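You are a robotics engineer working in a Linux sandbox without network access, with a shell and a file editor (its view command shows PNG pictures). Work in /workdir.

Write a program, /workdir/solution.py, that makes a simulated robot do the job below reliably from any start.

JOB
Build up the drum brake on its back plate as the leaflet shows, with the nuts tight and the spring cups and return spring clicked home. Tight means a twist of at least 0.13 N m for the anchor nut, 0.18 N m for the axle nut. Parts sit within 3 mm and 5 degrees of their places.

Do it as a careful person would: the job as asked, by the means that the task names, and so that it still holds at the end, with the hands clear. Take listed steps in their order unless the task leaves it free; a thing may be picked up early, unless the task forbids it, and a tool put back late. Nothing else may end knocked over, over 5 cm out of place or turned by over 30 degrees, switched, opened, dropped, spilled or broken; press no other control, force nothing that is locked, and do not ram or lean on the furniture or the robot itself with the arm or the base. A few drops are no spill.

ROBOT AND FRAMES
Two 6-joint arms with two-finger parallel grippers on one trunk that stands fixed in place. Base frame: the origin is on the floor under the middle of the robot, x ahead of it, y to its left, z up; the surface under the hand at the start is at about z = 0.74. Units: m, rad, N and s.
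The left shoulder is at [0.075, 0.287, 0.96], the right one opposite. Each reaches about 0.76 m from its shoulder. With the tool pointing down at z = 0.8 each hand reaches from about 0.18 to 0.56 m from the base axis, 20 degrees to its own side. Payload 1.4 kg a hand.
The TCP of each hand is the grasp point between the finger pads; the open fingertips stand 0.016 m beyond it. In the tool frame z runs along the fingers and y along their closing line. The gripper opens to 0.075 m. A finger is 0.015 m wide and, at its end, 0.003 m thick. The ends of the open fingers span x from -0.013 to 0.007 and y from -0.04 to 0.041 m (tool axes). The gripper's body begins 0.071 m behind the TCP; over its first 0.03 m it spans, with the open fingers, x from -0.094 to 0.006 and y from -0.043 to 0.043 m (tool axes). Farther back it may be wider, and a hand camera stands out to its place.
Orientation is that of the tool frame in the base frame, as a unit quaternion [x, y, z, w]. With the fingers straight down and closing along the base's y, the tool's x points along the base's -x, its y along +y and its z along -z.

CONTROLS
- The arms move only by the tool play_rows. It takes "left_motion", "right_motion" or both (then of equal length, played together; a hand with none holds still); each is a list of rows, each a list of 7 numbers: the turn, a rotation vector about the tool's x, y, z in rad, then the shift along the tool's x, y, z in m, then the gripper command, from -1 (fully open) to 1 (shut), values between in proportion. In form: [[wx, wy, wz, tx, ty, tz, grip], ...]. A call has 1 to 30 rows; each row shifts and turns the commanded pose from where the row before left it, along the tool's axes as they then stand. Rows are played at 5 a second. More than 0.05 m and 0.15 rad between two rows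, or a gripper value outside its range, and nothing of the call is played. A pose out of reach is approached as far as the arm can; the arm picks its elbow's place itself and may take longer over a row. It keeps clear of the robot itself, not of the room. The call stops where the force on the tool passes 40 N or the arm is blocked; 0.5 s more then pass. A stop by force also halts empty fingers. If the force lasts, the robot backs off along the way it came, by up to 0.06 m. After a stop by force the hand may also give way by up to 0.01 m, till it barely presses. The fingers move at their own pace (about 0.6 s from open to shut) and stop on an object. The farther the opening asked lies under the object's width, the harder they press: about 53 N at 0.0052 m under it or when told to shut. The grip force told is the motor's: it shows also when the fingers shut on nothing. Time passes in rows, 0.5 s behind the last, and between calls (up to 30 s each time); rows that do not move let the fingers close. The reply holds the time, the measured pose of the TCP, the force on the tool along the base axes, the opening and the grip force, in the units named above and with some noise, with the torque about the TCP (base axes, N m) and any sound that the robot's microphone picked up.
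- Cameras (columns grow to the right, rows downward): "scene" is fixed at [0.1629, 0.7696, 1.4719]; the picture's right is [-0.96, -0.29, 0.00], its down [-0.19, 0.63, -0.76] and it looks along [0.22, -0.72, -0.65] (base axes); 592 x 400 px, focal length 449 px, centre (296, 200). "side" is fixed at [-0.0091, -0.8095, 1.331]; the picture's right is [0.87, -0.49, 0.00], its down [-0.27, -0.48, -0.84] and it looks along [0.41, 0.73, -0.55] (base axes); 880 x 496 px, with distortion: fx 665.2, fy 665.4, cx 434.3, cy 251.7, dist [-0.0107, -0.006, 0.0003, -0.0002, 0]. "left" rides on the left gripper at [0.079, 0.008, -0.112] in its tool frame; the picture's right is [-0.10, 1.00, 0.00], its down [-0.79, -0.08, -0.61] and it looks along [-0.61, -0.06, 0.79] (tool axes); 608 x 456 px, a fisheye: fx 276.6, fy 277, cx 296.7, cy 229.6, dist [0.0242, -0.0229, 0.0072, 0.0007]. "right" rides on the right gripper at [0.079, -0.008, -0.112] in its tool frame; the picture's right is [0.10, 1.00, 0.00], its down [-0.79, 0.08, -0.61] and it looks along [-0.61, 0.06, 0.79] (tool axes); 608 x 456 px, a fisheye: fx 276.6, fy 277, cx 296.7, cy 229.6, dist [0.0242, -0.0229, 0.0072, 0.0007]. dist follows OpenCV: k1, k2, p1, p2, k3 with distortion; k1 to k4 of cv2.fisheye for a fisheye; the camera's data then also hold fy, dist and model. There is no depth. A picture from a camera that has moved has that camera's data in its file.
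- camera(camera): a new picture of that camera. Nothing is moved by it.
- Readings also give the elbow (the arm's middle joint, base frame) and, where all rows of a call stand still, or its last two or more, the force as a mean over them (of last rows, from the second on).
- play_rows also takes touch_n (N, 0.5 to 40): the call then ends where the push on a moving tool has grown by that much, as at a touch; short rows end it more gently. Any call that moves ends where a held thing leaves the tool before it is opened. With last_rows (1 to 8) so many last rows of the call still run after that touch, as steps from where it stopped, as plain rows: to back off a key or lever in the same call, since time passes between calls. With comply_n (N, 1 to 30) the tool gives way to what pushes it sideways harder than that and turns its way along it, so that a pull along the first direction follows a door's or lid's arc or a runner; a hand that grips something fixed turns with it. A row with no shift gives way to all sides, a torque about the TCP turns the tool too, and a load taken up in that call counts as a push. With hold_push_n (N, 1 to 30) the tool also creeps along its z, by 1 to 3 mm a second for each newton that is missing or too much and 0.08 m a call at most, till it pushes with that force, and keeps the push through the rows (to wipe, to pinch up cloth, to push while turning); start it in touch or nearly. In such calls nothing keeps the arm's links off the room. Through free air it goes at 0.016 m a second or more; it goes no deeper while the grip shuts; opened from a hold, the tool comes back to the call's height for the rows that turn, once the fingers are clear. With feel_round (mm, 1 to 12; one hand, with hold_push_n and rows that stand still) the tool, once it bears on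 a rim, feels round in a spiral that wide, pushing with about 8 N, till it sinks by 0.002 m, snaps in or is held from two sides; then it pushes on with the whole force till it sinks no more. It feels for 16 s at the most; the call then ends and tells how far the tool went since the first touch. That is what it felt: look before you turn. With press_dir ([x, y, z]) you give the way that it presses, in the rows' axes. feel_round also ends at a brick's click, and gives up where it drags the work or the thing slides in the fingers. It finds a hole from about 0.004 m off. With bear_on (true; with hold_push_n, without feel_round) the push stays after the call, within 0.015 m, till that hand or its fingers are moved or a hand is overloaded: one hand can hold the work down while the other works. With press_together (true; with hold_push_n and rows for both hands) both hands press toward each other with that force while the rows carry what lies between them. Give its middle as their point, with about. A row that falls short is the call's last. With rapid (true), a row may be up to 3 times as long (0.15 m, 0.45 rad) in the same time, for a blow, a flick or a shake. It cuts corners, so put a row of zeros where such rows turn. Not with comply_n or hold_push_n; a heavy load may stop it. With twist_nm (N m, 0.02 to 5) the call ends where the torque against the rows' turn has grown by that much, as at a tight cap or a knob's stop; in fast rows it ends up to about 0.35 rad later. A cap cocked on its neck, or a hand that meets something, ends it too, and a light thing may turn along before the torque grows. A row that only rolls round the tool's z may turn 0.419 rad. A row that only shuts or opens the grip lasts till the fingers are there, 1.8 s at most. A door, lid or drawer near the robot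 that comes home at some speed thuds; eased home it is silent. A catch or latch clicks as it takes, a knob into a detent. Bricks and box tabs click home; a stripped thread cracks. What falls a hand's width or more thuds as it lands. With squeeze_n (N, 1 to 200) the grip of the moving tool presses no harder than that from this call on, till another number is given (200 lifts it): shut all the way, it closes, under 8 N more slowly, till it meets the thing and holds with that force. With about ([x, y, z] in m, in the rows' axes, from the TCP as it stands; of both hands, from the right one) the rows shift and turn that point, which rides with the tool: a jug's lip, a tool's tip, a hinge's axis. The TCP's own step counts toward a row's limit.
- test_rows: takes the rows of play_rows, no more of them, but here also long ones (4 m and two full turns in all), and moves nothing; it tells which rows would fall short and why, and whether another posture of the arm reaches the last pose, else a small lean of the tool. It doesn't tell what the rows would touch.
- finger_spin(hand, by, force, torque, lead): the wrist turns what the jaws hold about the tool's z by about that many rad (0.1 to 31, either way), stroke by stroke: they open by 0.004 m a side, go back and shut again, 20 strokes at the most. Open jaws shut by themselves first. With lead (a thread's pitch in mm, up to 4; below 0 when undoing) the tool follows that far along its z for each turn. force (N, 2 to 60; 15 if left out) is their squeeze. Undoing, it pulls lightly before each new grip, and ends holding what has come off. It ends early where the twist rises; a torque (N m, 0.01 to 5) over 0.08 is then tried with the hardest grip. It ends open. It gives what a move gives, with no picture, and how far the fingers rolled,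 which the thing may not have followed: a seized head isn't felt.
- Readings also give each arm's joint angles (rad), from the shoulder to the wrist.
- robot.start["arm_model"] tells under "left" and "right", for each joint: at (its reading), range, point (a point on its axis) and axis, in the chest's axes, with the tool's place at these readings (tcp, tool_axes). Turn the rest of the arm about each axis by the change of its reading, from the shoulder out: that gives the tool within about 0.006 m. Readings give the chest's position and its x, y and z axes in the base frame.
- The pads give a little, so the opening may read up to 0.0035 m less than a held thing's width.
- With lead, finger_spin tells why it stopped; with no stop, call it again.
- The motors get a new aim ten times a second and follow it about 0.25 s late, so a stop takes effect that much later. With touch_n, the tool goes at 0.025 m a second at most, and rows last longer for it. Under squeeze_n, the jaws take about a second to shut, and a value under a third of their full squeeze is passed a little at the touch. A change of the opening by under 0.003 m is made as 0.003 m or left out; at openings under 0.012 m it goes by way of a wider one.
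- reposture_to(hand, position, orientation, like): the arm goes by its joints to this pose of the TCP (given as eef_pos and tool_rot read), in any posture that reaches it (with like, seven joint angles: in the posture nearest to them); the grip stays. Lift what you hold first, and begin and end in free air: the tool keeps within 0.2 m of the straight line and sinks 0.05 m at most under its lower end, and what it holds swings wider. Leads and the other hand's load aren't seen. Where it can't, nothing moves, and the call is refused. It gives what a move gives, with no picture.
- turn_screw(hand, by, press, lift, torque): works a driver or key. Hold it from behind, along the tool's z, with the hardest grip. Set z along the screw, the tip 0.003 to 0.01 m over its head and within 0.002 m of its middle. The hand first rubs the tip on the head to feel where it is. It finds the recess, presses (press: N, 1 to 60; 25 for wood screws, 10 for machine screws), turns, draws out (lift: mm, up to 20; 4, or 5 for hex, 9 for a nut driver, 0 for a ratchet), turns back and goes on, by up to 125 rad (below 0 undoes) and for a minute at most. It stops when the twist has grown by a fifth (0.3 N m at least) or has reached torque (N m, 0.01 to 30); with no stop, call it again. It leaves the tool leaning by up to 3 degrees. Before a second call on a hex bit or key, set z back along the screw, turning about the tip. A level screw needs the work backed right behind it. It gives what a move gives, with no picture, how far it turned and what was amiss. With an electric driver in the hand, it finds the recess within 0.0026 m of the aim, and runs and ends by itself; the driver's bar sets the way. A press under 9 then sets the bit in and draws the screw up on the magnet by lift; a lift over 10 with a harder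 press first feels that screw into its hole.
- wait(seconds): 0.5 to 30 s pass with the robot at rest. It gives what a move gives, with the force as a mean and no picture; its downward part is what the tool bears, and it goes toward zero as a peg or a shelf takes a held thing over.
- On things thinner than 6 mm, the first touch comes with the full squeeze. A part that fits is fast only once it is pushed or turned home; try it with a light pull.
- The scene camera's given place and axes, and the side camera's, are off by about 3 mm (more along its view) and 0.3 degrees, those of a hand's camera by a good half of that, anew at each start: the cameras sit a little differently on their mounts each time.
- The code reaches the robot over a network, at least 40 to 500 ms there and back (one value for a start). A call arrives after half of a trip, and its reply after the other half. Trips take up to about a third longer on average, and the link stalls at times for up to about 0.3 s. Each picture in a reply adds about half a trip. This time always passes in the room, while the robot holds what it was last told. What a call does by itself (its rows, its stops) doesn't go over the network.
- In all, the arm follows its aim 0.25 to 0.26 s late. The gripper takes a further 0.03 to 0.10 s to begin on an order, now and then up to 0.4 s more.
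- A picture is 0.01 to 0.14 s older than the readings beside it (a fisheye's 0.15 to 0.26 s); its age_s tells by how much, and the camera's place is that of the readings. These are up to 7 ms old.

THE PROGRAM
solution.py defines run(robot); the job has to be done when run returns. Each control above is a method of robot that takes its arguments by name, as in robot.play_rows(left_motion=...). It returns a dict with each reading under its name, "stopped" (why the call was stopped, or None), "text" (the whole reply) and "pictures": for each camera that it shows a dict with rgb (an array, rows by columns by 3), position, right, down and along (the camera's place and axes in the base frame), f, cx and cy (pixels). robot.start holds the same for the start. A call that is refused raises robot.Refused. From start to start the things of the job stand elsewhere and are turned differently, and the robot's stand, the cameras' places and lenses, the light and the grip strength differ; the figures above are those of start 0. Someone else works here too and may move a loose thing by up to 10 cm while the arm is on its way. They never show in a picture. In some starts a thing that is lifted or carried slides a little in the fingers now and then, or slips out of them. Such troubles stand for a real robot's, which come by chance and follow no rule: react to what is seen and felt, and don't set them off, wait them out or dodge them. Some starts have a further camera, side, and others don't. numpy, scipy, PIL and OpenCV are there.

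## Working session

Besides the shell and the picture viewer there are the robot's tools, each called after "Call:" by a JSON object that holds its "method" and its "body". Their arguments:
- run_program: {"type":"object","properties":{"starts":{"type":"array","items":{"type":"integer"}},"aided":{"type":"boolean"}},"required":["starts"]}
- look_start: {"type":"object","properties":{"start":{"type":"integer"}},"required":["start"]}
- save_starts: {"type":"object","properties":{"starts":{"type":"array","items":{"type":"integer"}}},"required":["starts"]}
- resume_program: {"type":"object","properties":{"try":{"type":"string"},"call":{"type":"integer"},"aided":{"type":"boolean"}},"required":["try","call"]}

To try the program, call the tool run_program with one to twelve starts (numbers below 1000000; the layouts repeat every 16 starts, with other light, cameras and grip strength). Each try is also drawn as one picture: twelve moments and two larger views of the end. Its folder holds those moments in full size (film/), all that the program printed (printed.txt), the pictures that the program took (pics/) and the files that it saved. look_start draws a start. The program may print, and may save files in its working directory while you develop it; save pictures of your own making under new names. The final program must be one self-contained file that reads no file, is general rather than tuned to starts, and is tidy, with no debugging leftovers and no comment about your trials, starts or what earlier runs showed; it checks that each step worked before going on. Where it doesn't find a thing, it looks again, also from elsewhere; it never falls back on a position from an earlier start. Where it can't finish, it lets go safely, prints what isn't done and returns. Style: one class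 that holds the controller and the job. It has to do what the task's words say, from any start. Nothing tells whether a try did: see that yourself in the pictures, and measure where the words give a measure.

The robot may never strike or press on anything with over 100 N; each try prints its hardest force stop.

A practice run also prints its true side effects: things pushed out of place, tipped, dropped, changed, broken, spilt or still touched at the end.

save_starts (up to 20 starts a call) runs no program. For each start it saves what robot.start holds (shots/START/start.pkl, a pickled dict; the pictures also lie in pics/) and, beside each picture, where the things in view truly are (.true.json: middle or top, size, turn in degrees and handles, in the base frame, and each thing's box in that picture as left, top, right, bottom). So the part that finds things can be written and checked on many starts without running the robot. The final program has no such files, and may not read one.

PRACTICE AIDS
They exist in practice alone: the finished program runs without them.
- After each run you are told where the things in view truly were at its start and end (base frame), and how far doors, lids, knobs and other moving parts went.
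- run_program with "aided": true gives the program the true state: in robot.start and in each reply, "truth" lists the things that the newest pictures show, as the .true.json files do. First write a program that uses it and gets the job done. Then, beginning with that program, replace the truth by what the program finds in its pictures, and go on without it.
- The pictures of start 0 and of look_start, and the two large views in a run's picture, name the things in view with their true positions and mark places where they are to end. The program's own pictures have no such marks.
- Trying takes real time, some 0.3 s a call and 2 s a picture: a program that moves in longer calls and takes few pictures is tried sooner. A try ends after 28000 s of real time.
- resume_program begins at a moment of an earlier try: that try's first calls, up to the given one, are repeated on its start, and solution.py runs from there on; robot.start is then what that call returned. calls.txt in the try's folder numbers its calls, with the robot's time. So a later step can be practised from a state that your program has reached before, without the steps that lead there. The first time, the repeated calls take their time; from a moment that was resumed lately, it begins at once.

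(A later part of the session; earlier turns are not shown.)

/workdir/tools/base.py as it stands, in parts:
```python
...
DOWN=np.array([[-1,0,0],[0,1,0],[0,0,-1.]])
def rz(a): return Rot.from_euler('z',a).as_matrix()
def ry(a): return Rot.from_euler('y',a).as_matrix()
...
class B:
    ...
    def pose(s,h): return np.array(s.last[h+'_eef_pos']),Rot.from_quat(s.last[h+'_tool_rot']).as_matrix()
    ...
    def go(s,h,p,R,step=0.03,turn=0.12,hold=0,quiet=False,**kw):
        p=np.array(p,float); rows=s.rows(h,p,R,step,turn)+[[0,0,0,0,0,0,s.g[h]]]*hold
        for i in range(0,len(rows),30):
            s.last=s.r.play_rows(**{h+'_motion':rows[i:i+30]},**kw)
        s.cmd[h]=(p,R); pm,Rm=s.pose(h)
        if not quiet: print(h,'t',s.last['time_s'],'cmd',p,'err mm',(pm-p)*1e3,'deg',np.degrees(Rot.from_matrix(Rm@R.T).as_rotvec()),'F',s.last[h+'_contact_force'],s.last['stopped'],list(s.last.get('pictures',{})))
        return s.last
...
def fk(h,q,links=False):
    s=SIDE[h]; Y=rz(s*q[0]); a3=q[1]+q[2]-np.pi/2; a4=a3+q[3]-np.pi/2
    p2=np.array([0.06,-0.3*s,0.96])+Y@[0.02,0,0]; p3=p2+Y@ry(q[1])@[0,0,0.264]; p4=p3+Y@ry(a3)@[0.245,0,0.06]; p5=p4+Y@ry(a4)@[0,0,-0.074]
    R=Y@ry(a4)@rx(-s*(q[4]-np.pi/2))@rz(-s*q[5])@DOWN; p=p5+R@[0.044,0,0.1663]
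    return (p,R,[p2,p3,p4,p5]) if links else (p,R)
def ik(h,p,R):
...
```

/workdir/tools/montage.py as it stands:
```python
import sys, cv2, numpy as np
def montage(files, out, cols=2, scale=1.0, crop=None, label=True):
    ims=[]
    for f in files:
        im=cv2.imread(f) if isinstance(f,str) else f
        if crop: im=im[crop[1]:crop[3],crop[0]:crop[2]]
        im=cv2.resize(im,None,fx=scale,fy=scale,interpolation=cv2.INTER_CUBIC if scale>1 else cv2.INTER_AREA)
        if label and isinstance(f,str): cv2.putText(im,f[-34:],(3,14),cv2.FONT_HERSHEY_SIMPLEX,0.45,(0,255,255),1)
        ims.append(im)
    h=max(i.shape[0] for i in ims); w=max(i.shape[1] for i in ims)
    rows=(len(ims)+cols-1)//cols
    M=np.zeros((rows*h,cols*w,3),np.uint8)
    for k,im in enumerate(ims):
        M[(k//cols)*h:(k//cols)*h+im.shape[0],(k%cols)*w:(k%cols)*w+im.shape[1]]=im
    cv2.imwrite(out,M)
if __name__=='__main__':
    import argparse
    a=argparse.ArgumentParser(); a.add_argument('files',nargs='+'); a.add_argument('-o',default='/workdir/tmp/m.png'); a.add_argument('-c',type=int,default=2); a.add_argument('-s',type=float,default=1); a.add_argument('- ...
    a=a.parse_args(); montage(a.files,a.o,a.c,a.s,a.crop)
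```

View /workdir/tmp/m.png

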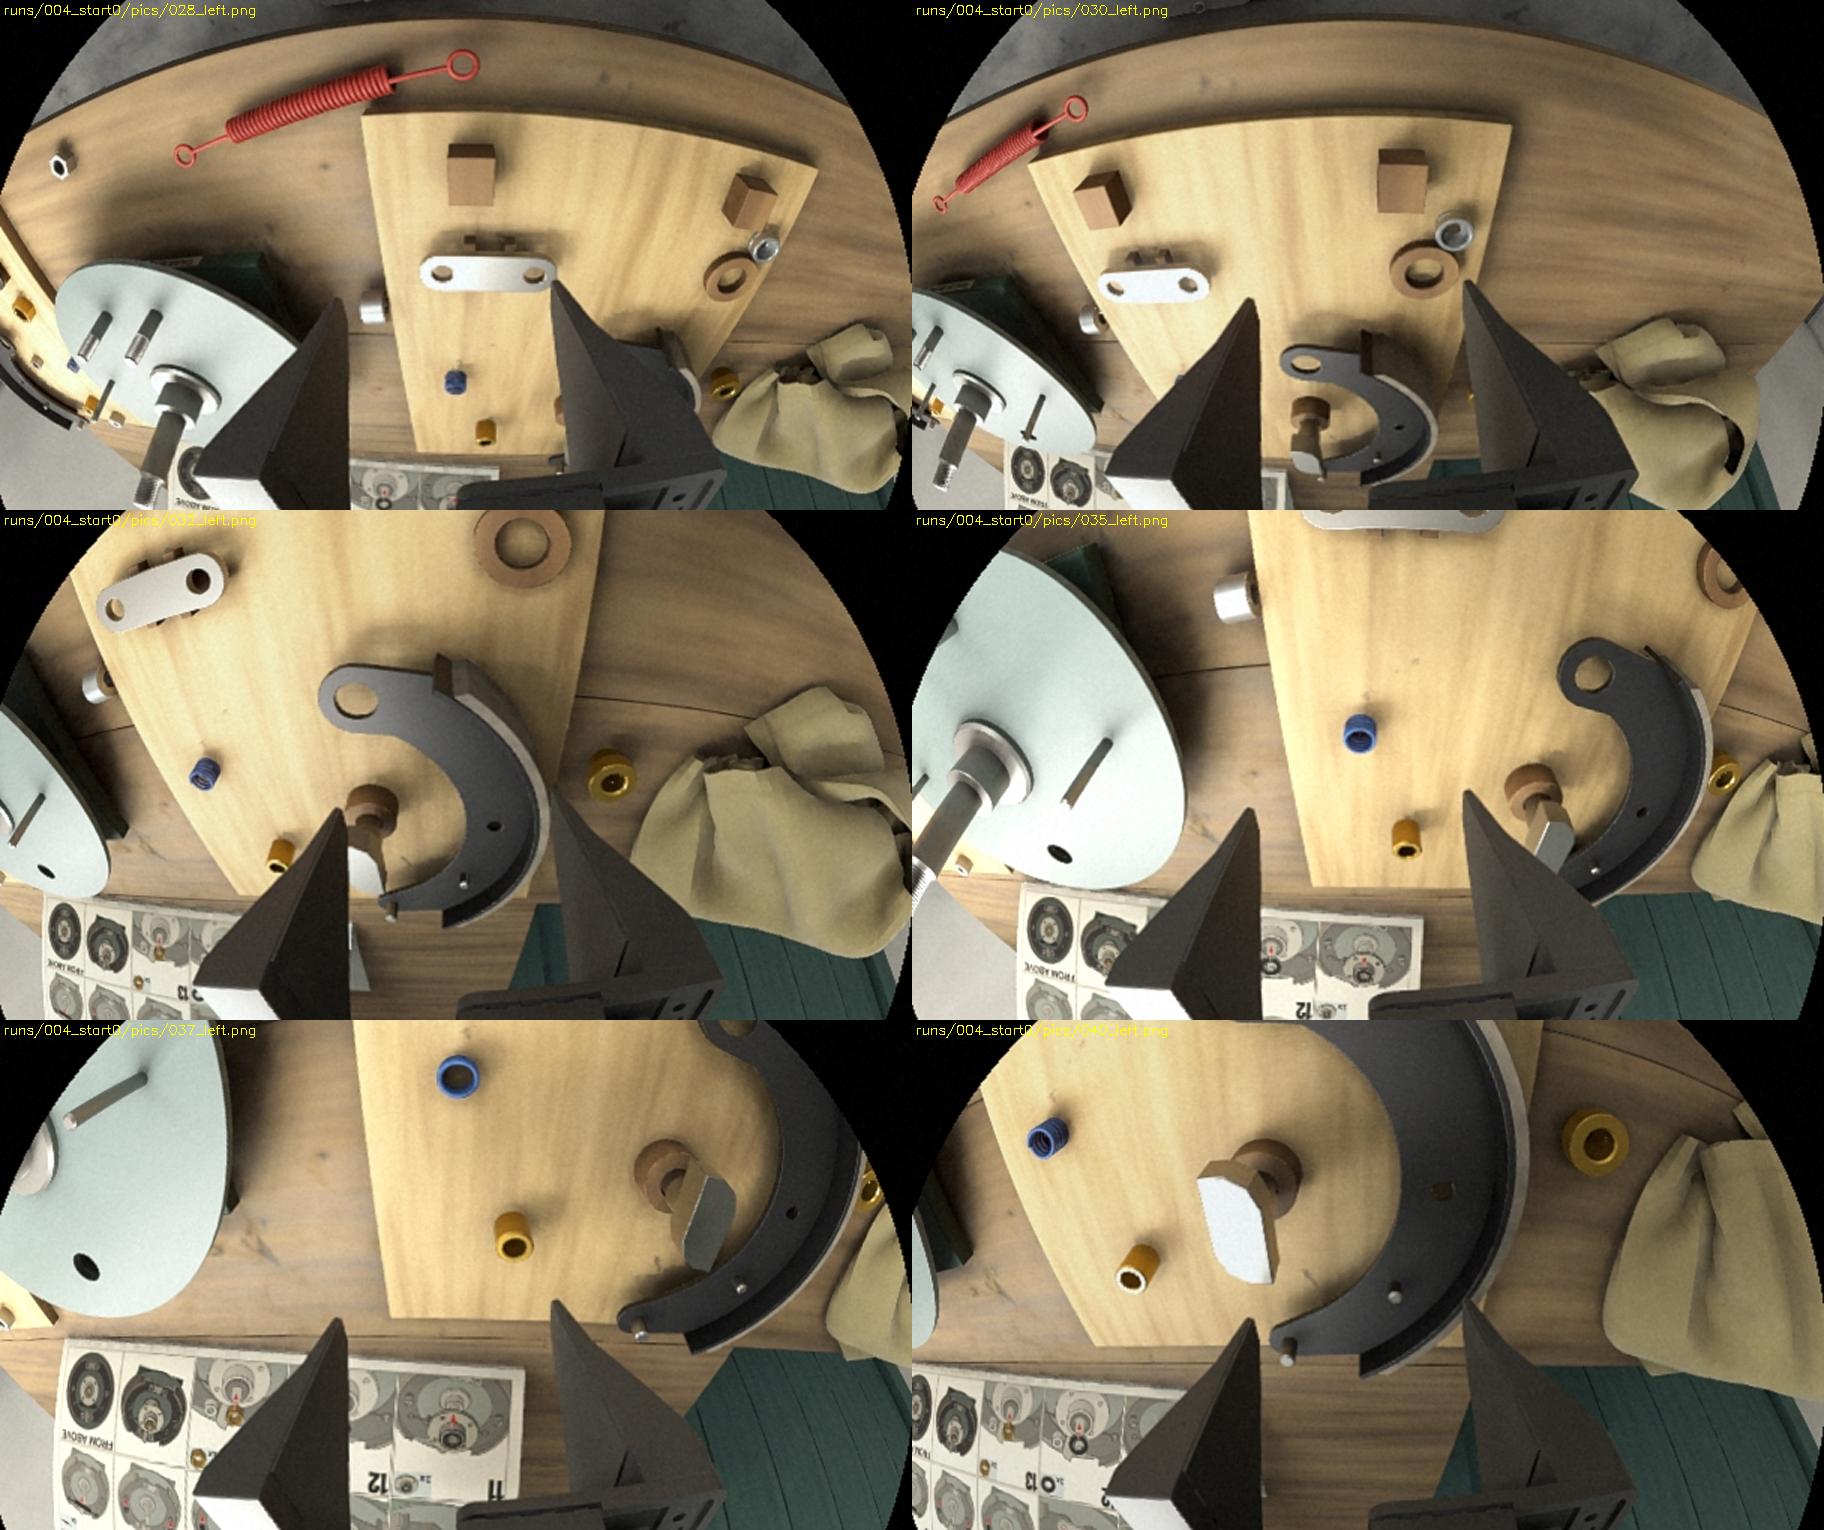

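View /workdir/tmp/m2.png

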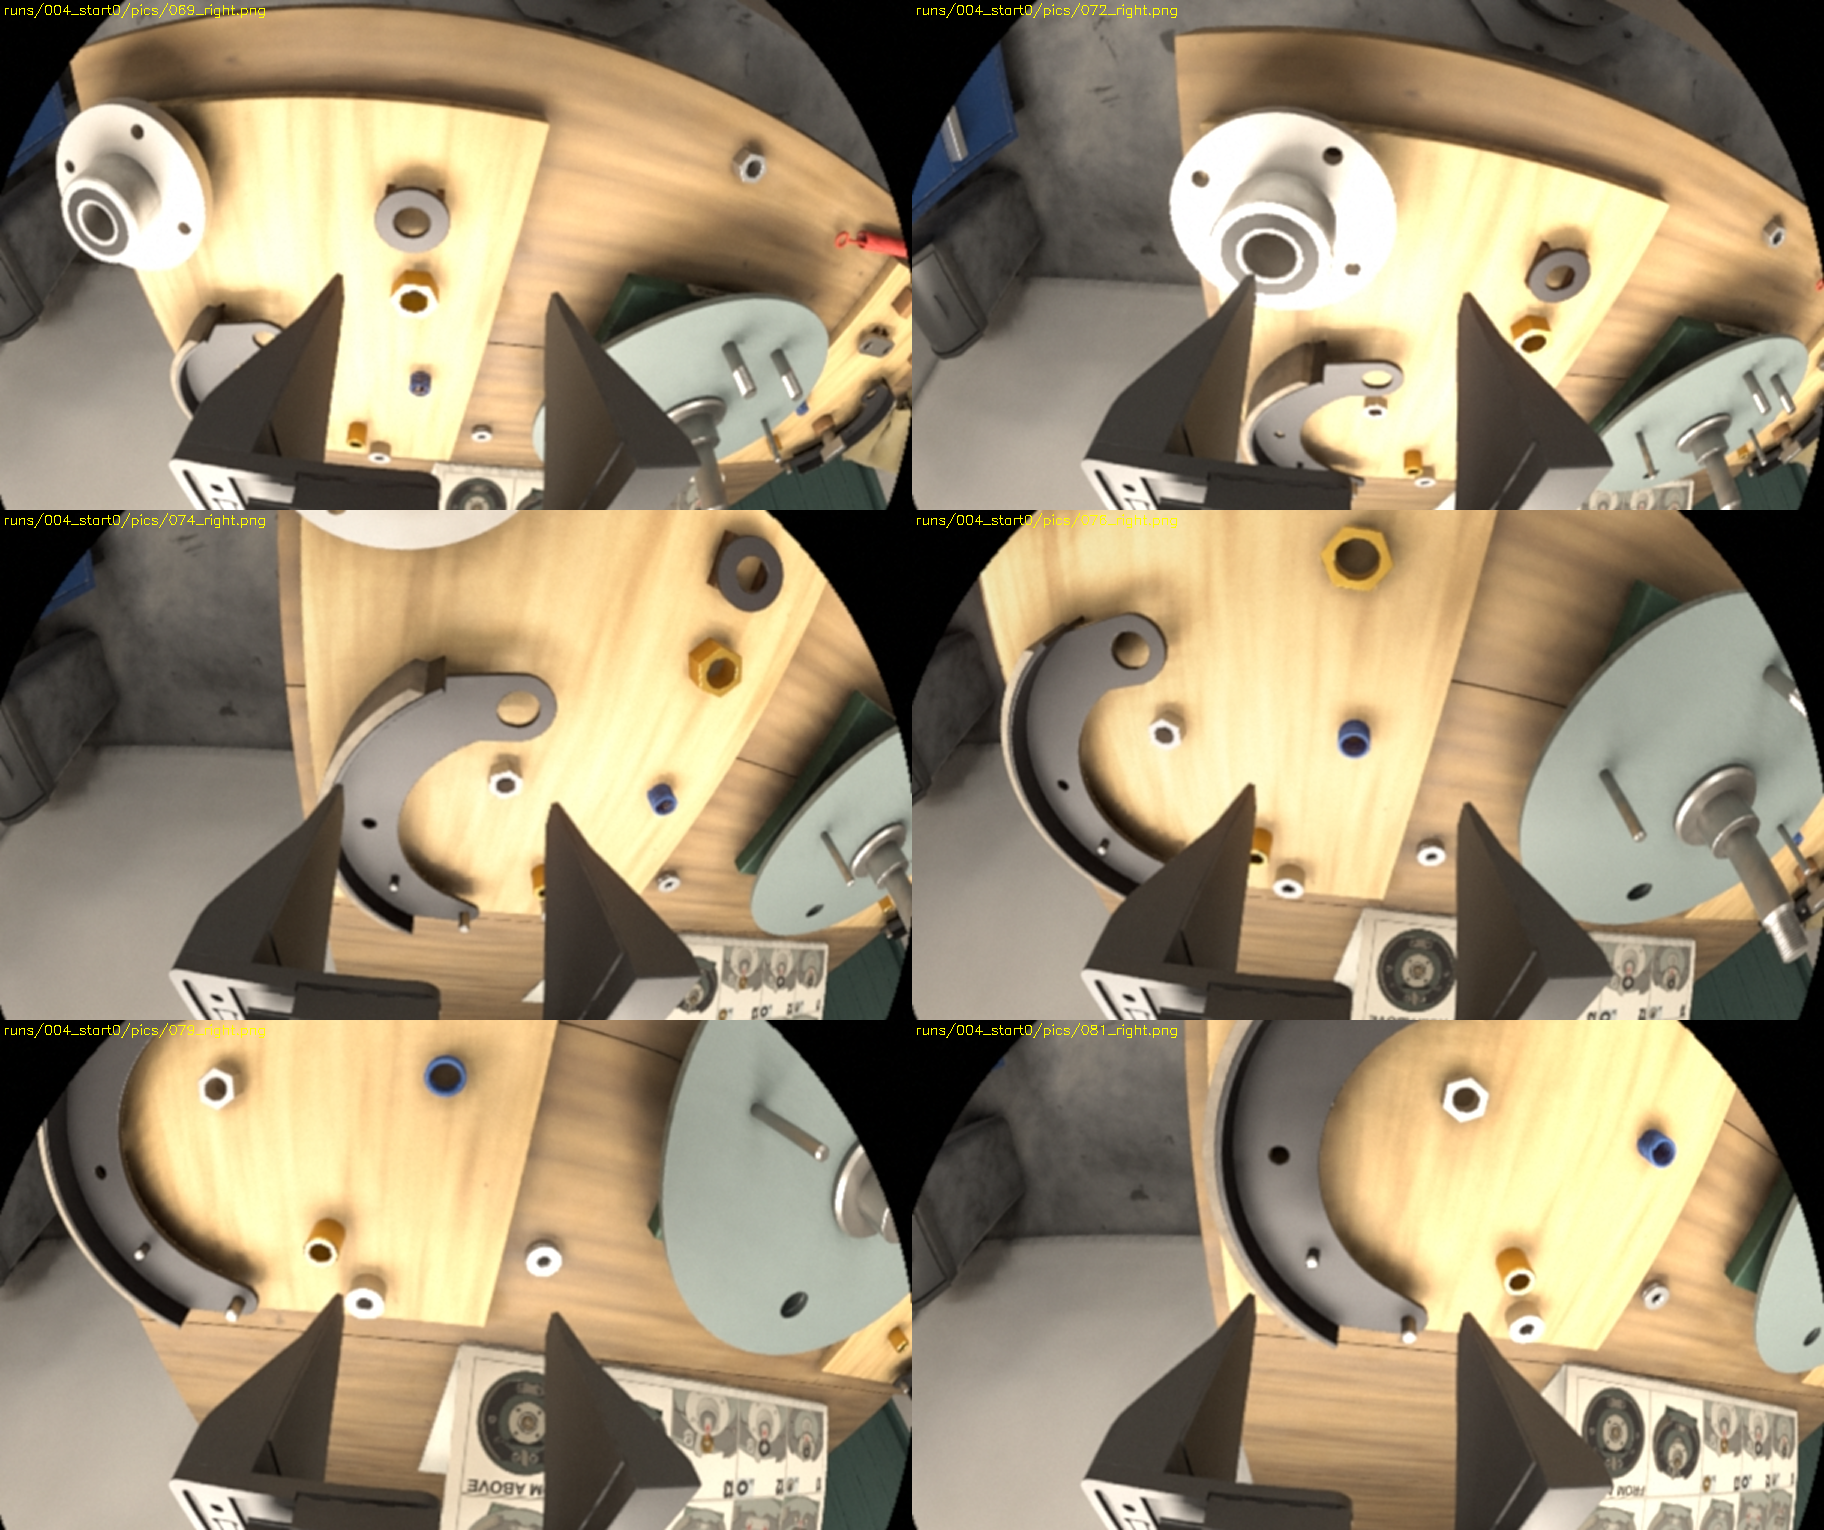

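```bash
cd /workdir
cat tools/base.py > solution.py; cat >> solution.py <<'E'
def run(robot):
    b=B(robot); h='right'; L=[]
    def rec(tag,r):
        pm,Rm=b.pose(h); L.append((tag,b.cmd[h],(pm,Rm),r[h+'_joint angles'],r[h+'_contact_force'],r[h+'_wrist_torque'],r['time_s']))
    R=rz(0.5)@ry(-np.radians(20))@DOWN; p0=np.array([0.47,-0.12,0.95])
    b.go(h,[0.35,-0.3,1.0],DOWN,quiet=True)
    rec('go',b.go(h,p0,R,hold=2,quiet=True))
    print(b.last['text'],b.last.keys())
    for k in range(3): rec('still',b.go(h,p0,R,hold=3,quiet=True))
    for ax in range(3):
        d=np.eye(3)[ax]*0.002; p=p0.copy()
        for sgn,n in ((1,6),(-1,12),(1,6)):
            for k in range(n):
                p=p+d*sgn; rec('ax%d'%ax,b.go(h,p,R,hold=1,quiet=True))
    rng=np.random.default_rng(0); q0=ik(h,p0,R)
    for k in range(30):
        q=q0+rng.uniform(-.05,.05,6); p,Rk=fk(h,q); rec('rnd',b.go(h,p,Rk,step=[0.03,0.003][k%2],hold=1,quiet=True))
    pickle.dump(L,open('fric.pkl','wb'))
E
```

```text
(no output)
```

Call:
{"method": "run_program", "body": {"starts": [4,5,13,14], "aided": true}}

```text
start 4: the program ran to its end; ended at 161 s after 107 calls; force stops 0; side effects: none; picture: runs/005_start4/film.png
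truly, at the start (base frame, m): anchor bush middle [0.415, 0.129, 0.75], turned -57.0 degrees; left trailer brakeshoe middle [0.664, 0.263, 0.769], turned -90.0 degrees; cam roller middle [0.675, 0.132, 0.759], turned -53.0 degrees; blue steady spring middle [0.63, 0.125, 0.759], turned -90.0 degrees; anchor bush middle [0.45, -0.264, 0.762], turned -2.0 degrees; right trailer brakeshoe middle [0.665, -0.413, 0.769], turned -90.0 degrees; cam roller middle [0.56, -0.274, 0.759], turned 68.0 degrees; blue steady spring middle [0.63, -0.275, 0.759], turned -90.0 degrees; flanged cam bush middle [0.537, 0.369, 0.75], turned -179.0 degrees; brake camshaft middle [0.424, 0.211, 0.765], turned 180.0 degrees; anchor link middle [0.522, 0.143, 0.762], turned -90.0 degrees; alloy hub middle [0.462, -0.431, 0.778], turned -136.0 degrees; black axle washer middle [0.495, -0.29, 0.762], turned -90.0 degrees; spring cup middle [0.726, 0.154, 0.756], turned 157.0 degrees; anchor nut middle [0.415, 0.252, 0.745], turned -91.0 degrees; spring cup middle [0.449, -0.16, 0.744], turned -22.0 degrees
truly, at the end (base frame, m): anchor bush middle [0.415, 0.129, 0.75], turned -57.0 degrees; left trailer brakeshoe middle [0.664, 0.263, 0.769], turned -90.0 degrees; cam roller middle [0.675, 0.132, 0.759], turned -53.0 degrees; blue steady spring middle [0.63, 0.125, 0.759], turned -90.0 degrees; anchor bush middle [0.45, -0.264, 0.762], turned -2.0 degrees; right trailer brakeshoe middle [0.665, -0.413, 0.769], turned -90.0 degrees; cam roller middle [0.56, -0.274, 0.759], turned 68.0 degrees; blue steady spring middle [0.63, -0.275, 0.759], turned -90.0 degrees; flanged cam bush middle [0.537, 0.369, 0.75], turned -179.0 degrees; brake camshaft middle [0.424, 0.211, 0.765], turned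 180.0 degrees; anchor link middle [0.522, 0.143, 0.762], turned -90.0 degrees; alloy hub middle [0.462, -0.431, 0.778], turned -136.0 degrees; black axle washer middle [0.495, -0.29, 0.762], turned -90.0 degrees; spring cup middle [0.726, 0.154, 0.756], turned 157.0 degrees; anchor nut middle [0.415, 0.252, 0.745], turned -91.0 degrees; spring cup middle [0.449, -0.16, 0.744], turned -22.0 degrees
time_s: 5.0
left_eef_pos: [0.3063, 0.3012, 1.02]
left_tool_rot: [0.01, 1.0, 0.007, 0.0]
left_contact_force: [-0.2, 0.5, -0.5]
left_mean force: [-0.09, -0.19, 0.13]
left_wrist_torque: [-0.01, -0.01, -0.03]
left_grip_width: 0.0751
left_finger_force: 0.1
left_joint angles: [0.007, 0.079, 0.0, 1.585, 1.478, 1.585, -0.012]
left_elbow: [0.101, 0.3, 1.223]
right_eef_pos: [0.4633, -0.1254, 0.951]
right_tool_rot: [-0.232, 0.959, 0.037, 0.161]
right_contact_force: [-3.1, -1.7, -1.2]
right_mean force: [-2.89, -1.1, -0.77]
right_wrist_torque: [-0.01, 0.05, -0.03]
right_grip_width: 0.0751
right_finger_force: 0.0
right_joint angles: [0.408, 0.518, 0.0, 1.279, 1.012, 1.552, -0.065]
right_elbow: [0.1979, -0.2399, 1.189]
right joints allow a turn about the tool's z of: [2.094, -1.92]
chest position: [0.0001, 0.0, 0.9599]
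chest axes: [[1.0, 0.0, 0.0], [0.0, 1.0, 0.0], [0.0, 0.0, 1.0]] dict_keys(['stopped', 'text', 'time_s', 'left_eef_pos', 'left_tool_rot', 'left_contact_force', 'left_mean force', 'left_wrist_torque', 'left_grip_width', 'left_finger_force', 'left_joint angles', 'left_elbow', 'right_eef_pos', 'right_tool_rot', 'right_contact_force', 'right_mean force', 'right_wrist_torque', 'right_grip_width', 'right_finger_force', 'right_joint angles', 'right_elbow', "right joints allow a turn about the tool's z of", 'chest position', 'chest axes', 'truth', 'pictures'])

start 5: the program ran to its end; ended at 144 s after 107 calls; force stops 0; side effects: none; picture: runs/005_start5/film.png
truly, at the start (base frame, m): anchor bush middle [0.587, 0.166, 0.762], turned -86.0 degrees; left trailer brakeshoe middle [0.564, 0.263, 0.769], turned -90.0 degrees; cam roller middle [0.593, 0.128, 0.759], turned -55.0 degrees; blue steady spring middle [0.53, 0.125, 0.759], turned -90.0 degrees; anchor bush middle [0.419, -0.217, 0.749], turned 2.0 degrees; right trailer brakeshoe middle [0.56, -0.412, 0.769], turned -88.0 degrees; cam roller middle [0.69, -0.326, 0.747], turned -80.0 degrees; blue steady spring middle [0.521, -0.275, 0.759], turned -88.0 degrees; flanged cam bush middle [0.501, 0.361, 0.75], turned 171.0 degrees; brake camshaft middle [0.496, 0.069, 0.765], turned 53.0 degrees; anchor link middle [0.422, 0.143, 0.762], turned -90.0 degrees; alloy hub middle [0.391, -0.419, 0.778], turned -88.0 degrees; black axle washer middle [0.387, -0.294, 0.762], turned -88.0 degrees; spring cup middle [0.349, 0.044, 0.744], turned -157.0 degrees; anchor nut middle [0.346, -0.022, 0.745], turned 30.0 degrees; spring cup middle [0.436, -0.273, 0.756], turned -175.0 degrees
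truly, at the end (base frame, m): anchor bush middle [0.587, 0.166, 0.762], turned -86.0 degrees; left trailer brakeshoe middle [0.564, 0.263, 0.769], turned -90.0 degrees; cam roller middle [0.593, 0.128, 0.759], turned -55.0 degrees; blue steady spring middle [0.53, 0.125, 0.759], turned -90.0 degrees; anchor bush middle [0.419, -0.217, 0.749], turned 2.0 degrees; right trailer brakeshoe middle [0.56, -0.412, 0.769], turned -88.0 degrees; cam roller middle [0.69, -0.326, 0.747], turned -80.0 degrees; blue steady spring middle [0.521, -0.275, 0.759], turned -88.0 degrees; flanged cam bush middle [0.501, 0.361, 0.75], turned 171.0 degrees; brake camshaft middle [0.496, 0.069, 0.765], turned 53.0 degrees; anchor link middle [0.422, 0.143, 0.762], turned -90.0 degrees; alloy hub middle [0.391, -0.419, 0.778], turned -88.0 degrees; black axle washer middle [0.387, -0.294, 0.762], turned -88.0 degrees; spring cup middle [0.349, 0.044, 0.744], turned -157.0 degrees; anchor nut middle [0.346, -0.022, 0.745], turned 30.0 degrees; spring cup middle [0.436, -0.273, 0.756], turned -175.0 degrees
time_s: 4.2
left_eef_pos: [0.3063, 0.3041, 1.0196]
left_tool_rot: [0.005, 1.0, 0.008, 0.0]
left_contact_force: [-0.3, -0.4, -0.1]
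left_mean force: [-0.06, 0.28, 0.43]
left_wrist_torque: [-0.06, 0.01, 0.01]
left_grip_width: 0.0749
left_finger_force: 0.0
left_joint angles: [-0.003, 0.079, 0.0, 1.588, 1.477, 1.587, -0.014]
left_elbow: [0.101, 0.2998, 1.223]
right_eef_pos: [0.4637, -0.1246, 0.9529]
right_tool_rot: [-0.234, 0.958, 0.038, 0.161]
right_contact_force: [-2.3, -0.3, -0.6]
right_mean force: [-2.84, -1.21, -0.75]
right_wrist_torque: [-0.02, 0.01, -0.05]
right_grip_width: 0.0749
right_finger_force: 0.0
right_joint angles: [0.408, 0.52, 0.0, 1.269, 1.019, 1.552, -0.066]
right_elbow: [0.199, -0.2399, 1.189]
right joints allow a turn about the tool's z of: [2.094, -1.92]
chest position: [-0.0001, 0.0002, 0.9601]
chest axes: [[1.0, 0.0, 0.0], [0.0, 1.0, 0.0], [0.0, 0.0, 1.0]] dict_keys(['stopped', 'text', 'time_s', 'left_eef_pos', 'left_tool_rot', 'left_contact_force', 'left_mean force', 'left_wrist_torque', 'left_grip_width', 'left_finger_force', 'left_joint angles', 'left_elbow', 'right_eef_pos', 'right_tool_rot', 'right_contact_force', 'right_mean force', 'right_wrist_torque', 'right_grip_width', 'right_finger_force', 'right_joint angles', 'right_elbow', "right joints allow a turn about the tool's z of", 'chest position', 'chest axes', 'truth', 'pictures'])

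start 13: the program ran to its end; ended at 164 s after 107 calls; force stops 0; side effects: none; picture: runs/005_start13/film.png
truly, at the start (base frame, m): anchor bush middle [0.474, 0.373, 0.762], turned 146.0 degrees; left trailer brakeshoe middle [0.614, 0.313, 0.769], turned -90.0 degrees; cam roller middle [0.744, 0.299, 0.747], turned 73.0 degrees; blue steady spring middle [0.58, 0.175, 0.759], turned -90.0 degrees; anchor bush middle [0.369, -0.175, 0.75], turned 96.0 degrees; right trailer brakeshoe middle [0.615, -0.363, 0.769], turned -90.0 degrees; cam roller middle [0.664, -0.255, 0.759], turned 180.0 degrees; blue steady spring middle [0.58, -0.225, 0.759], turned -90.0 degrees; flanged cam bush middle [0.414, 0.085, 0.75], turned -1.0 degrees; brake camshaft middle [0.482, 0.282, 0.777], turned -116.0 degrees; anchor link middle [0.472, 0.193, 0.762], turned -90.0 degrees; alloy hub middle [0.407, -0.385, 0.778], turned -53.0 degrees; black axle washer middle [0.445, -0.24, 0.762], turned -90.0 degrees; spring cup middle [0.619, 0.228, 0.756], turned -105.0 degrees; anchor nut middle [0.407, 0.447, 0.745], turned -132.0 degrees; spring cup middle [0.384, -0.023, 0.744], turned -14.0 degrees
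truly, at the end (base frame, m): anchor bush middle [0.474, 0.373, 0.762], turned 146.0 degrees; left trailer brakeshoe middle [0.614, 0.313, 0.769], turned -90.0 degrees; cam roller middle [0.744, 0.299, 0.747], turned 73.0 degrees; blue steady spring middle [0.58, 0.175, 0.759], turned -90.0 degrees; anchor bush middle [0.369, -0.175, 0.75], turned 96.0 degrees; right trailer brakeshoe middle [0.615, -0.363, 0.769], turned -90.0 degrees; cam roller middle [0.664, -0.255, 0.759], turned 180.0 degrees; blue steady spring middle [0.58, -0.225, 0.759], turned -90.0 degrees; flanged cam bush middle [0.414, 0.085, 0.75], turned -1.0 degrees; brake camshaft middle [0.482, 0.282, 0.777], turned -116.0 degrees; anchor link middle [0.472, 0.193, 0.762], turned -90.0 degrees; alloy hub middle [0.407, -0.385, 0.778], turned -53.0 degrees; black axle washer middle [0.445, -0.24, 0.762], turned -90.0 degrees; spring cup middle [0.619, 0.228, 0.756], turned -105.0 degrees; anchor nut middle [0.407, 0.447, 0.745], turned -132.0 degrees; spring cup middle [0.384, -0.023, 0.744], turned -14.0 degrees
time_s: 4.6
left_eef_pos: [0.278, 0.4456, 1.022]
left_tool_rot: [-0.007, 1.0, 0.006, -0.001]
left_contact_force: [0.6, -0.1, -0.1]
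left_mean force: [0.22, 0.21, -0.15]
left_wrist_torque: [0.02, 0.0, -0.04]
left_grip_width: 0.0749
left_finger_force: 0.0
left_joint angles: [-0.503, 0.115, 0.0, 1.538, 1.485, 1.583, -0.489]
left_elbow: [0.1039, 0.3241, 1.222]
right_eef_pos: [0.4653, -0.1256, 0.9526]
right_tool_rot: [-0.234, 0.958, 0.038, 0.163]
right_contact_force: [-1.3, -0.9, -0.9]
right_mean force: [-2.54, -1.05, -1.16]
right_wrist_torque: [-0.01, 0.01, -0.03]
right_grip_width: 0.0749
right_finger_force: 0.1
right_joint angles: [0.405, 0.52, 0.0, 1.271, 1.014, 1.55, -0.07]
right_elbow: [0.1989, -0.2399, 1.1889]
right joints allow a turn about the tool's z of: [2.094, -1.92]
chest position: [-0.0, -0.0, 0.96]
chest axes: [[1.0, 0.0, 0.0], [0.0, 1.0, 0.0], [0.0, 0.0, 1.0]] dict_keys(['stopped', 'text', 'time_s', 'left_eef_pos', 'left_tool_rot', 'left_contact_force', 'left_mean force', 'left_wrist_torque', 'left_grip_width', 'left_finger_force', 'left_joint angles', 'left_elbow', 'right_eef_pos', 'right_tool_rot', 'right_contact_force', 'right_mean force', 'right_wrist_torque', 'right_grip_width', 'right_finger_force', 'right_joint angles', 'right_elbow', "right joints allow a turn about the tool's z of", 'chest position', 'chest axes', 'truth', 'pictures'])

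start 14: the program ran to its end; ended at 147 s after 107 calls; force stops 0; side effects: none; picture: runs/005_start14/film.png
truly, at the start (base frame, m): anchor bush middle [0.489, 0.346, 0.749], turned -180.0 degrees; left trailer brakeshoe middle [0.614, 0.263, 0.769], turned -90.0 degrees; cam roller middle [0.662, 0.17, 0.759], turned 86.0 degrees; blue steady spring middle [0.58, 0.125, 0.759], turned -90.0 degrees; anchor bush middle [0.41, -0.256, 0.762], turned -145.0 degrees; right trailer brakeshoe middle [0.595, -0.426, 0.769], turned -90.0 degrees; cam roller middle [0.484, -0.258, 0.759], turned 108.0 degrees; blue steady spring middle [0.56, -0.288, 0.759], turned -90.0 degrees; flanged cam bush middle [0.611, 0.368, 0.75], turned 161.0 degrees; brake camshaft middle [0.478, 0.387, 0.765], turned 117.0 degrees; anchor link middle [0.472, 0.143, 0.762], turned -90.0 degrees; alloy hub middle [0.425, -0.429, 0.778], turned -90.0 degrees; black axle washer middle [0.425, -0.304, 0.762], turned -90.0 degrees; spring cup middle [0.403, 0.193, 0.756], turned 156.0 degrees; anchor nut middle [0.751, 0.287, 0.745], turned 18.0 degrees; spring cup middle [0.394, -0.151, 0.744], turned -121.0 degrees
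truly, at the end (base frame, m): anchor bush middle [0.489, 0.346, 0.749], turned -180.0 degrees; left trailer brakeshoe middle [0.614, 0.263, 0.769], turned -90.0 degrees; cam roller middle [0.662, 0.17, 0.759], turned 86.0 degrees; blue steady spring middle [0.58, 0.125, 0.759], turned -90.0 degrees; anchor bush middle [0.41, -0.256, 0.762], turned -145.0 degrees; right trailer brakeshoe middle [0.595, -0.426, 0.769], turned -90.0 degrees; cam roller middle [0.484, -0.258, 0.759], turned 108.0 degrees; blue steady spring middle [0.56, -0.288, 0.759], turned -90.0 degrees; flanged cam bush middle [0.611, 0.368, 0.75], turned 161.0 degrees; brake camshaft middle [0.478, 0.387, 0.765], turned 117.0 degrees; anchor link middle [0.472, 0.143, 0.762], turned -90.0 degrees; alloy hub middle [0.425, -0.429, 0.778], turned -90.0 degrees; black axle washer middle [0.425, -0.304, 0.762], turned -90.0 degrees; spring cup middle [0.403, 0.193, 0.756], turned 156.0 degrees; anchor nut middle [0.751, 0.287, 0.745], turned 18.0 degrees; spring cup middle [0.394, -0.151, 0.744], turned -121.0 degrees
time_s: 4.8
left_eef_pos: [0.2748, 0.4393, 1.0181]
left_tool_rot: [-0.008, 1.0, 0.003, -0.013]
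left_contact_force: [0.0, 0.2, 0.6]
left_mean force: [0.14, -0.16, -0.03]
left_wrist_torque: [0.01, 0.02, 0.02]
left_grip_width: 0.075
left_finger_force: 0.0
left_joint angles: [-0.487, 0.112, 0.0, 1.562, 1.489, 1.588, -0.471]
left_elbow: [0.1041, 0.3231, 1.222]
right_eef_pos: [0.465, -0.1258, 0.951]
right_tool_rot: [-0.235, 0.958, 0.035, 0.161]
right_contact_force: [-2.5, -0.7, -1.3]
right_mean force: [-2.63, -1.13, -1.09]
right_wrist_torque: [-0.03, -0.03, -0.04]
right_grip_width: 0.075
right_finger_force: 0.1
right_joint angles: [0.408, 0.522, 0.0, 1.276, 1.012, 1.555, -0.072]
right_elbow: [0.199, -0.24, 1.1892]
right joints allow a turn about the tool's z of: [2.094, -1.92]
chest position: [0.0003, -0.0001, 0.9598]
chest axes: [[1.0, 0.0, 0.0], [0.0, 1.0, 0.0], [0.0, 0.0, 1.0]] dict_keys(['stopped', 'text', 'time_s', 'left_eef_pos', 'left_tool_rot', 'left_contact_force', 'left_mean force', 'left_wrist_torque', 'left_grip_width', 'left_finger_force', 'left_joint angles', 'left_elbow', 'right_eef_pos', 'right_tool_rot', 'right_contact_force', 'right_mean force', 'right_wrist_torque', 'right_grip_width', 'right_finger_force', 'right_joint angles', 'right_elbow', "right joints allow a turn about the tool's z of", 'chest position', 'chest axes', 'truth', 'pictures'])
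```

```bash
cd /workdir; for d in runs/00[5-8]*; do ls -la --time-style=full-iso $d | grep -E "solution|printed|pkl"; done; cat runs/005*/printed.txt
```

```text
-rw-r--r-- 1 agent agent   41938 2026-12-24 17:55:26.167974462 +0000 fric.pkl
-rw-r--r-- 1 agent agent    1377 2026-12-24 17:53:44.600705167 +0000 printed.txt
-rw-r--r-- 1 agent agent    3601 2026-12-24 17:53:41.472514993 +0000 solution.py
-rw-r--r-- 1 agent agent   41938 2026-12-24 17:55:21.819880271 +0000 fric.pkl
-rw-r--r-- 1 agent agent    1382 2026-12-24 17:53:44.662689473 +0000 printed.txt
-rw-r--r-- 1 agent agent    3601 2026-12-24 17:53:41.639676713 +0000 solution.py
-rw-r--r-- 1 agent agent   41938 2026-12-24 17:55:20.889106457 +0000 fric.pkl
-rw-r--r-- 1 agent agent    1374 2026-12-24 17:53:40.897767667 +0000 printed.txt
-rw-r--r-- 1 agent agent    3601 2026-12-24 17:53:37.620936562 +0000 solution.py
-rw-r--r-- 1 agent agent   41938 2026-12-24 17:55:14.579464213 +0000 fric.pkl
-rw-r--r-- 1 agent agent    1383 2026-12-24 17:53:42.703336309 +0000 printed.txt
-rw-r--r-- 1 agent agent    3601 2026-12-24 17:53:39.560323637 +0000 solution.py
time_s: 4.6
left_eef_pos: [0.278, 0.4456, 1.022]
left_tool_rot: [-0.007, 1.0, 0.006, -0.001]
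left_contact_force: [0.6, -0.1, -0.1]
left_mean force: [0.22, 0.21, -0.15]
left_wrist_torque: [0.02, 0.0, -0.04]
left_grip_width: 0.0749
left_finger_force: 0.0
left_joint angles: [-0.503, 0.115, 0.0, 1.538, 1.485, 1.583, -0.489]
left_elbow: [0.1039, 0.3241, 1.222]
right_eef_pos: [0.4653, -0.1256, 0.9526]
right_tool_rot: [-0.234, 0.958, 0.038, 0.163]
right_contact_force: [-1.3, -0.9, -0.9]
right_mean force: [-2.54, -1.05, -1.16]
right_wrist_torque: [-0.01, 0.01, -0.03]
right_grip_width: 0.0749
right_finger_force: 0.1
right_joint angles: [0.405, 0.52, 0.0, 1.271, 1.014, 1.55, -0.07]
right_elbow: [0.1989, -0.2399, 1.1889]
right joints allow a turn about the tool's z of: [2.094, -1.92]
chest position: [-0.0, -0.0, 0.96]
chest axes: [[1.0, 0.0, 0.0], [0.0, 1.0, 0.0], [0.0, 0.0, 1.0]] dict_keys(['stopped', 'text', 'time_s', 'left_eef_pos', 'left_tool_rot', 'left_contact_force', 'left_mean force', 'left_wrist_torque', 'left_grip_width', 'left_finger_force', 'left_joint angles', 'left_elbow', 'right_eef_pos', 'right_tool_rot', 'right_contact_force', 'right_mean force', 'right_wrist_torque', 'right_grip_width', 'right_finger_force', 'right_joint angles', 'right_elbow', "right joints allow a turn about the tool's z of", 'chest position', 'chest axes', 'truth', 'pictures'])
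time_s: 4.8
left_eef_pos: [0.2748, 0.4393, 1.0181]
left_tool_rot: [-0.008, 1.0, 0.003, -0.013]
left_contact_force: [0.0, 0.2, 0.6]
left_mean force: [0.14, -0.16, -0.03]
left_wrist_torque: [0.01, 0.02, 0.02]
left_grip_width: 0.075
left_finger_force: 0.0
left_joint angles: [-0.487, 0.112, 0.0, 1.562, 1.489, 1.588, -0.471]
left_elbow: [0.1041, 0.3231, 1.222]
right_eef_pos: [0.465, -0.1258, 0.951]
right_tool_rot: [-0.235, 0.958, 0.035, 0.161]
right_contact_force: [-2.5, -0.7, -1.3]
right_mean force: [-2.63, -1.13, -1.09]
right_wrist_torque: [-0.03, -0.03, -0.04]
right_grip_width: 0.075
right_finger_force: 0.1
right_joint angles: [0.408, 0.522, 0.0, 1.276, 1.012, 1.555, -0.072]
right_elbow: [0.199, -0.24, 1.1892]
right joints allow a turn about the tool's z of: [2.094, -1.92]
chest position: [0.0003, -0.0001, 0.9598]
chest axes: [[1.0, 0.0, 0.0], [0.0, 1.0, 0.0], [0.0, 0.0, 1.0]] dict_keys(['stopped', 'text', 'time_s', 'left_eef_pos', 'left_tool_rot', 'left_contact_force', 'left_mean force', 'left_wrist_torque', 'left_grip_width', 'left_finger_force', 'left_joint angles', 'left_elbow', 'right_eef_pos', 'right_tool_rot', 'right_contact_force', 'right_mean force', 'right_wrist_torque', 'right_grip_width', 'right_finger_force', 'right_joint angles', 'right_elbow', "right joints allow a turn about the tool's z of", 'chest position', 'chest axes', 'truth', 'pictures'])
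time_s: 5.0
left_eef_pos: [0.3063, 0.3012, 1.02]
left_tool_rot: [0.01, 1.0, 0.007, 0.0]
left_contact_force: [-0.2, 0.5, -0.5]
left_mean force: [-0.09, -0.19, 0.13]
left_wrist_torque: [-0.01, -0.01, -0.03]
left_grip_width: 0.0751
left_finger_force: 0.1
left_joint angles: [0.007, 0.079, 0.0, 1.585, 1.478, 1.585, -0.012]
left_elbow: [0.101, 0.3, 1.223]
right_eef_pos: [0.4633, -0.1254, 0.951]
right_tool_rot: [-0.232, 0.959, 0.037, 0.161]
right_contact_force: [-3.1, -1.7, -1.2]
right_mean force: [-2.89, -1.1, -0.77]
right_wrist_torque: [-0.01, 0.05, -0.03]
right_grip_width: 0.0751
right_finger_force: 0.0
right_joint angles: [0.408, 0.518, 0.0, 1.279, 1.012, 1.552, -0.065]
right_elbow: [0.1979, -0.2399, 1.189]
right joints allow a turn about the tool's z of: [2.094, -1.92]
chest position: [0.0001, 0.0, 0.9599]
chest axes: [[1.0, 0.0, 0.0], [0.0, 1.0, 0.0], [0.0, 0.0, 1.0]] dict_keys(['stopped', 'text', 'time_s', 'left_eef_pos', 'left_tool_rot', 'left_contact_force', 'left_mean force', 'left_wrist_torque', 'left_grip_width', 'left_finger_force', 'left_joint angles', 'left_elbow', 'right_eef_pos', 'right_tool_rot', 'right_contact_force', 'right_mean force', 'right_wrist_torque', 'right_grip_width', 'right_finger_force', 'right_joint angles', 'right_elbow', "right joints allow a turn about the tool's z of", 'chest position', 'chest axes', 'truth', 'pictures'])
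time_s: 4.2
left_eef_pos: [0.3063, 0.3041, 1.0196]
left_tool_rot: [0.005, 1.0, 0.008, 0.0]
left_contact_force: [-0.3, -0.4, -0.1]
left_mean force: [-0.06, 0.28, 0.43]
left_wrist_torque: [-0.06, 0.01, 0.01]
left_grip_width: 0.0749
left_finger_force: 0.0
left_joint angles: [-0.003, 0.079, 0.0, 1.588, 1.477, 1.587, -0.014]
left_elbow: [0.101, 0.2998, 1.223]
right_eef_pos: [0.4637, -0.1246, 0.9529]
right_tool_rot: [-0.234, 0.958, 0.038, 0.161]
right_contact_force: [-2.3, -0.3, -0.6]
right_mean force: [-2.84, -1.21, -0.75]
right_wrist_torque: [-0.02, 0.01, -0.05]
right_grip_width: 0.0749
right_finger_force: 0.0
right_joint angles: [0.408, 0.52, 0.0, 1.269, 1.019, 1.552, -0.066]
right_elbow: [0.199, -0.2399, 1.189]
right joints allow a turn about the tool's z of: [2.094, -1.92]
chest position: [-0.0001, 0.0002, 0.9601]
chest axes: [[1.0, 0.0, 0.0], [0.0, 1.0, 0.0], [0.0, 0.0, 1.0]] dict_keys(['stopped', 'text', 'time_s', 'left_eef_pos', 'left_tool_rot', 'left_contact_force', 'left_mean force', 'left_wrist_torque', 'left_grip_width', 'left_finger_force', 'left_joint angles', 'left_elbow', 'right_eef_pos', 'right_tool_rot', 'right_contact_force', 'right_mean force', 'right_wrist_torque', 'right_grip_width', 'right_finger_force', 'right_joint angles', 'right_elbow', "right joints allow a turn about the tool's z of", 'chest position', 'chest axes', 'truth', 'pictures'])
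```

```bash
cd /workdir; cat > tools/plot.py <<'E'
import numpy as np, cv2
COL=[(255,0,0),(0,160,0),(0,0,255),(200,120,0),(160,0,160),(0,160,200),(0,0,0),(120,120,120)]
def panel(series,w=600,h=260,title='',lines=True):
    im=np.full((h,w,3),255,np.uint8)
    X=np.concatenate([np.asarray(s[0],float) for s in series]); Y=np.concatenate([np.asarray(s[1],float) for s in series])
    x0,x1,y0,y1=X.min(),X.max()+1e-12,Y.min(),Y.max()+1e-12
    f=lambda x,y:np.stack([45+(np.asarray(x)-x0)/(x1-x0)*(w-55),h-18-(np.asarray(y)-y0)/(y1-y0)*(h-36)],-1).astype(np.int32)
    for t in np.linspace(y0,y1,5):
        p=f(x0,t); cv2.line(im,tuple(p),tuple(f(x1,t)),(225,225,225)); cv2.putText(im,'%.3g'%t,(0,p[1]+3),0,0.35,(0,0,0))
    if y0<0<y1: cv2.line(im,tuple(f(x0,0)),tuple(f(x1,0)),(150,150,150))
    for t in np.linspace(x0,x1,5): cv2.putText(im,'%.3g'%t,(f(t,y0)[0]-15,h-4),0,0.35,(0,0,0))
    for k,s in enumerate(series):
        P=f(s[0],s[1])
        if lines: cv2.polylines(im,[P],False,COL[k%8],1,cv2.LINE_AA)
        for p in P: cv2.circle(im,tuple(p),2,COL[k%8],-1)
    cv2.putText(im,title,(50,12),0,0.45,(0,0,0)); return im
def grid(ps,cols,out='/workdir/tmp/m.png'):
    while len(ps)%cols: ps.append(np.full_like(ps[0],255))
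    cv2.imwrite(out,np.vstack([np.hstack(ps[i:i+cols]) for i in range(0,len(ps),cols)]))
E
python3 - <<'E'
import sys; sys.path.insert(0,'/workdir/tools')
from base import *; from plot import *
ps=[]; D=[pickle.load(open(f'/workdir/runs/005_start{s}/fric.pkl','rb')) for s in (4,5,13)]
for j in range(6):
    S=[];S2=[]
    for L in D:
        qc=np.array([ik('right',*l[1]) for l in L]); qm=np.array([ik('right',*l[2]) for l in L])
        S.append((np.degrees(qc[:76,j]),np.degrees(qm[:76,j]))); S2.append((np.degrees(np.diff(qc[75:,j])),np.degrees(qm[76:,j]-qc[76:,j])))
    ps+= [panel(S,title='J%d meas vs cmd'%(j+1),h=200),panel(S2,title='err vs step',lines=False,h=200)]
grid(ps,2)
L=D[0]
for l in L[:30]: print(l[0],(l[2][0]-L[0][1][0])*1e3,(l[1][0]-L[0][1][0])*1e3,l[4],l[6])
E
```

```text
go [-6.7 -5.4  1. ] [0. 0. 0.] [-3.1, -1.7, -1.2] 5.0
still [-6.3 -5.2  1.1] [0. 0. 0.] [-2.8, -0.7, -1.9] 6.6
still [-6.2 -5.1  1.2] [0. 0. 0.] [-2.5, -0.9, -1.1] 8.1
still [-6.1 -4.8  1.5] [0. 0. 0.] [-3.4, -1.5, -0.3] 9.7
ax0 [-4.4 -4.7  1.8] [2. 0. 0.] [-3.7, -2.5, -0.7] 10.8
ax0 [-1.1 -3.5  2.9] [4. 0. 0.] [-2.8, -2.9, -1.0] 11.9
ax0 [ 2.1 -3.   2.8] [6. 0. 0.] [-3.5, -1.1, -1.3] 13.0
ax0 [ 5.3 -2.4  3.9] [8. 0. 0.] [-3.7, -1.0, -1.3] 14.2
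ax0 [ 8.7 -1.5  4.2] [10.  0.  0.] [-3.3, -2.4, -1.1] 15.3
ax0 [10.4 -1.3  4.1] [12.  0.  0.] [-3.7, -1.8, -0.7] 16.4
ax0 [10.3 -1.   4.3] [10.  0.  0.] [-2.2, -0.3, -0.3] 17.6
ax0 [10.  -0.3  4.3] [8. 0. 0.] [-1.1, -0.3, 0.1] 18.7
ax0 [ 9.9 -0.2  4.4] [6. 0. 0.] [0.7, 0.7, 0.5] 19.8
ax0 [ 7.3 -0.7  1.5] [4. 0. 0.] [1.3, 0.9, 0.7] 21.0
ax0 [ 5.2 -1.2 -1.2] [2. 0. 0.] [2.0, 1.2, 0.8] 22.1
ax0 [ 1.1 -2.5 -5.8] [0. 0. 0.] [2.9, 0.7, 0.9] 23.3
ax0 [-0.4 -2.9 -9.3] [-2.  0.  0.] [2.0, 1.2, 1.5] 24.4
ax0 [ -2.4  -3.5 -11. ] [-4.  0.  0.] [4.0, 1.8, 1.3] 25.5
ax0 [ -3.7  -4.  -11.2] [-6.  0.  0.] [4.3, 0.5, 0.7] 26.7
ax0 [ -5.3  -4.2 -10.7] [-8.  0.  0.] [3.2, 1.2, 1.6] 27.8
ax0 [-8.1 -4.2 -9.2] [-10.   0.   0.] [4.4, 0.9, 1.0] 28.9
ax0 [-10.7  -3.8 -10. ] [-12.   0.   0.] [3.3, 1.8, 0.2] 30.1
ax0 [-10.7  -3.8 -10.1] [-10.   0.   0.] [1.9, 1.5, 0.0] 31.2
ax0 [-10.6  -3.8 -10. ] [-8.  0.  0.] [0.4, 0.3, 0.0] 32.4
ax0 [-9.9 -3.8 -9.5] [-6.  0.  0.] [-1.5, -0.7, -0.9] 33.5
ax0 [-7.6 -2.9 -6.6] [-4.  0.  0.] [-1.7, -1.5, -1.9] 34.6
ax0 [-4.8 -2.4 -3.1] [-2.  0.  0.] [-2.1, -0.4, -1.3] 35.8
ax0 [-2.6 -2.  -0.6] [0. 0. 0.] [-1.8, -0.2, -1.6] 36.9
ax1 [-2.3 -0.8  0.6] [0. 2. 0.] [-2.9, -1.9, -1.2] 38.0
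ax1 [-0.9  0.4  3.2] [0. 4. 0.] [-3.0, -0.9, -1.2] 39.2
```

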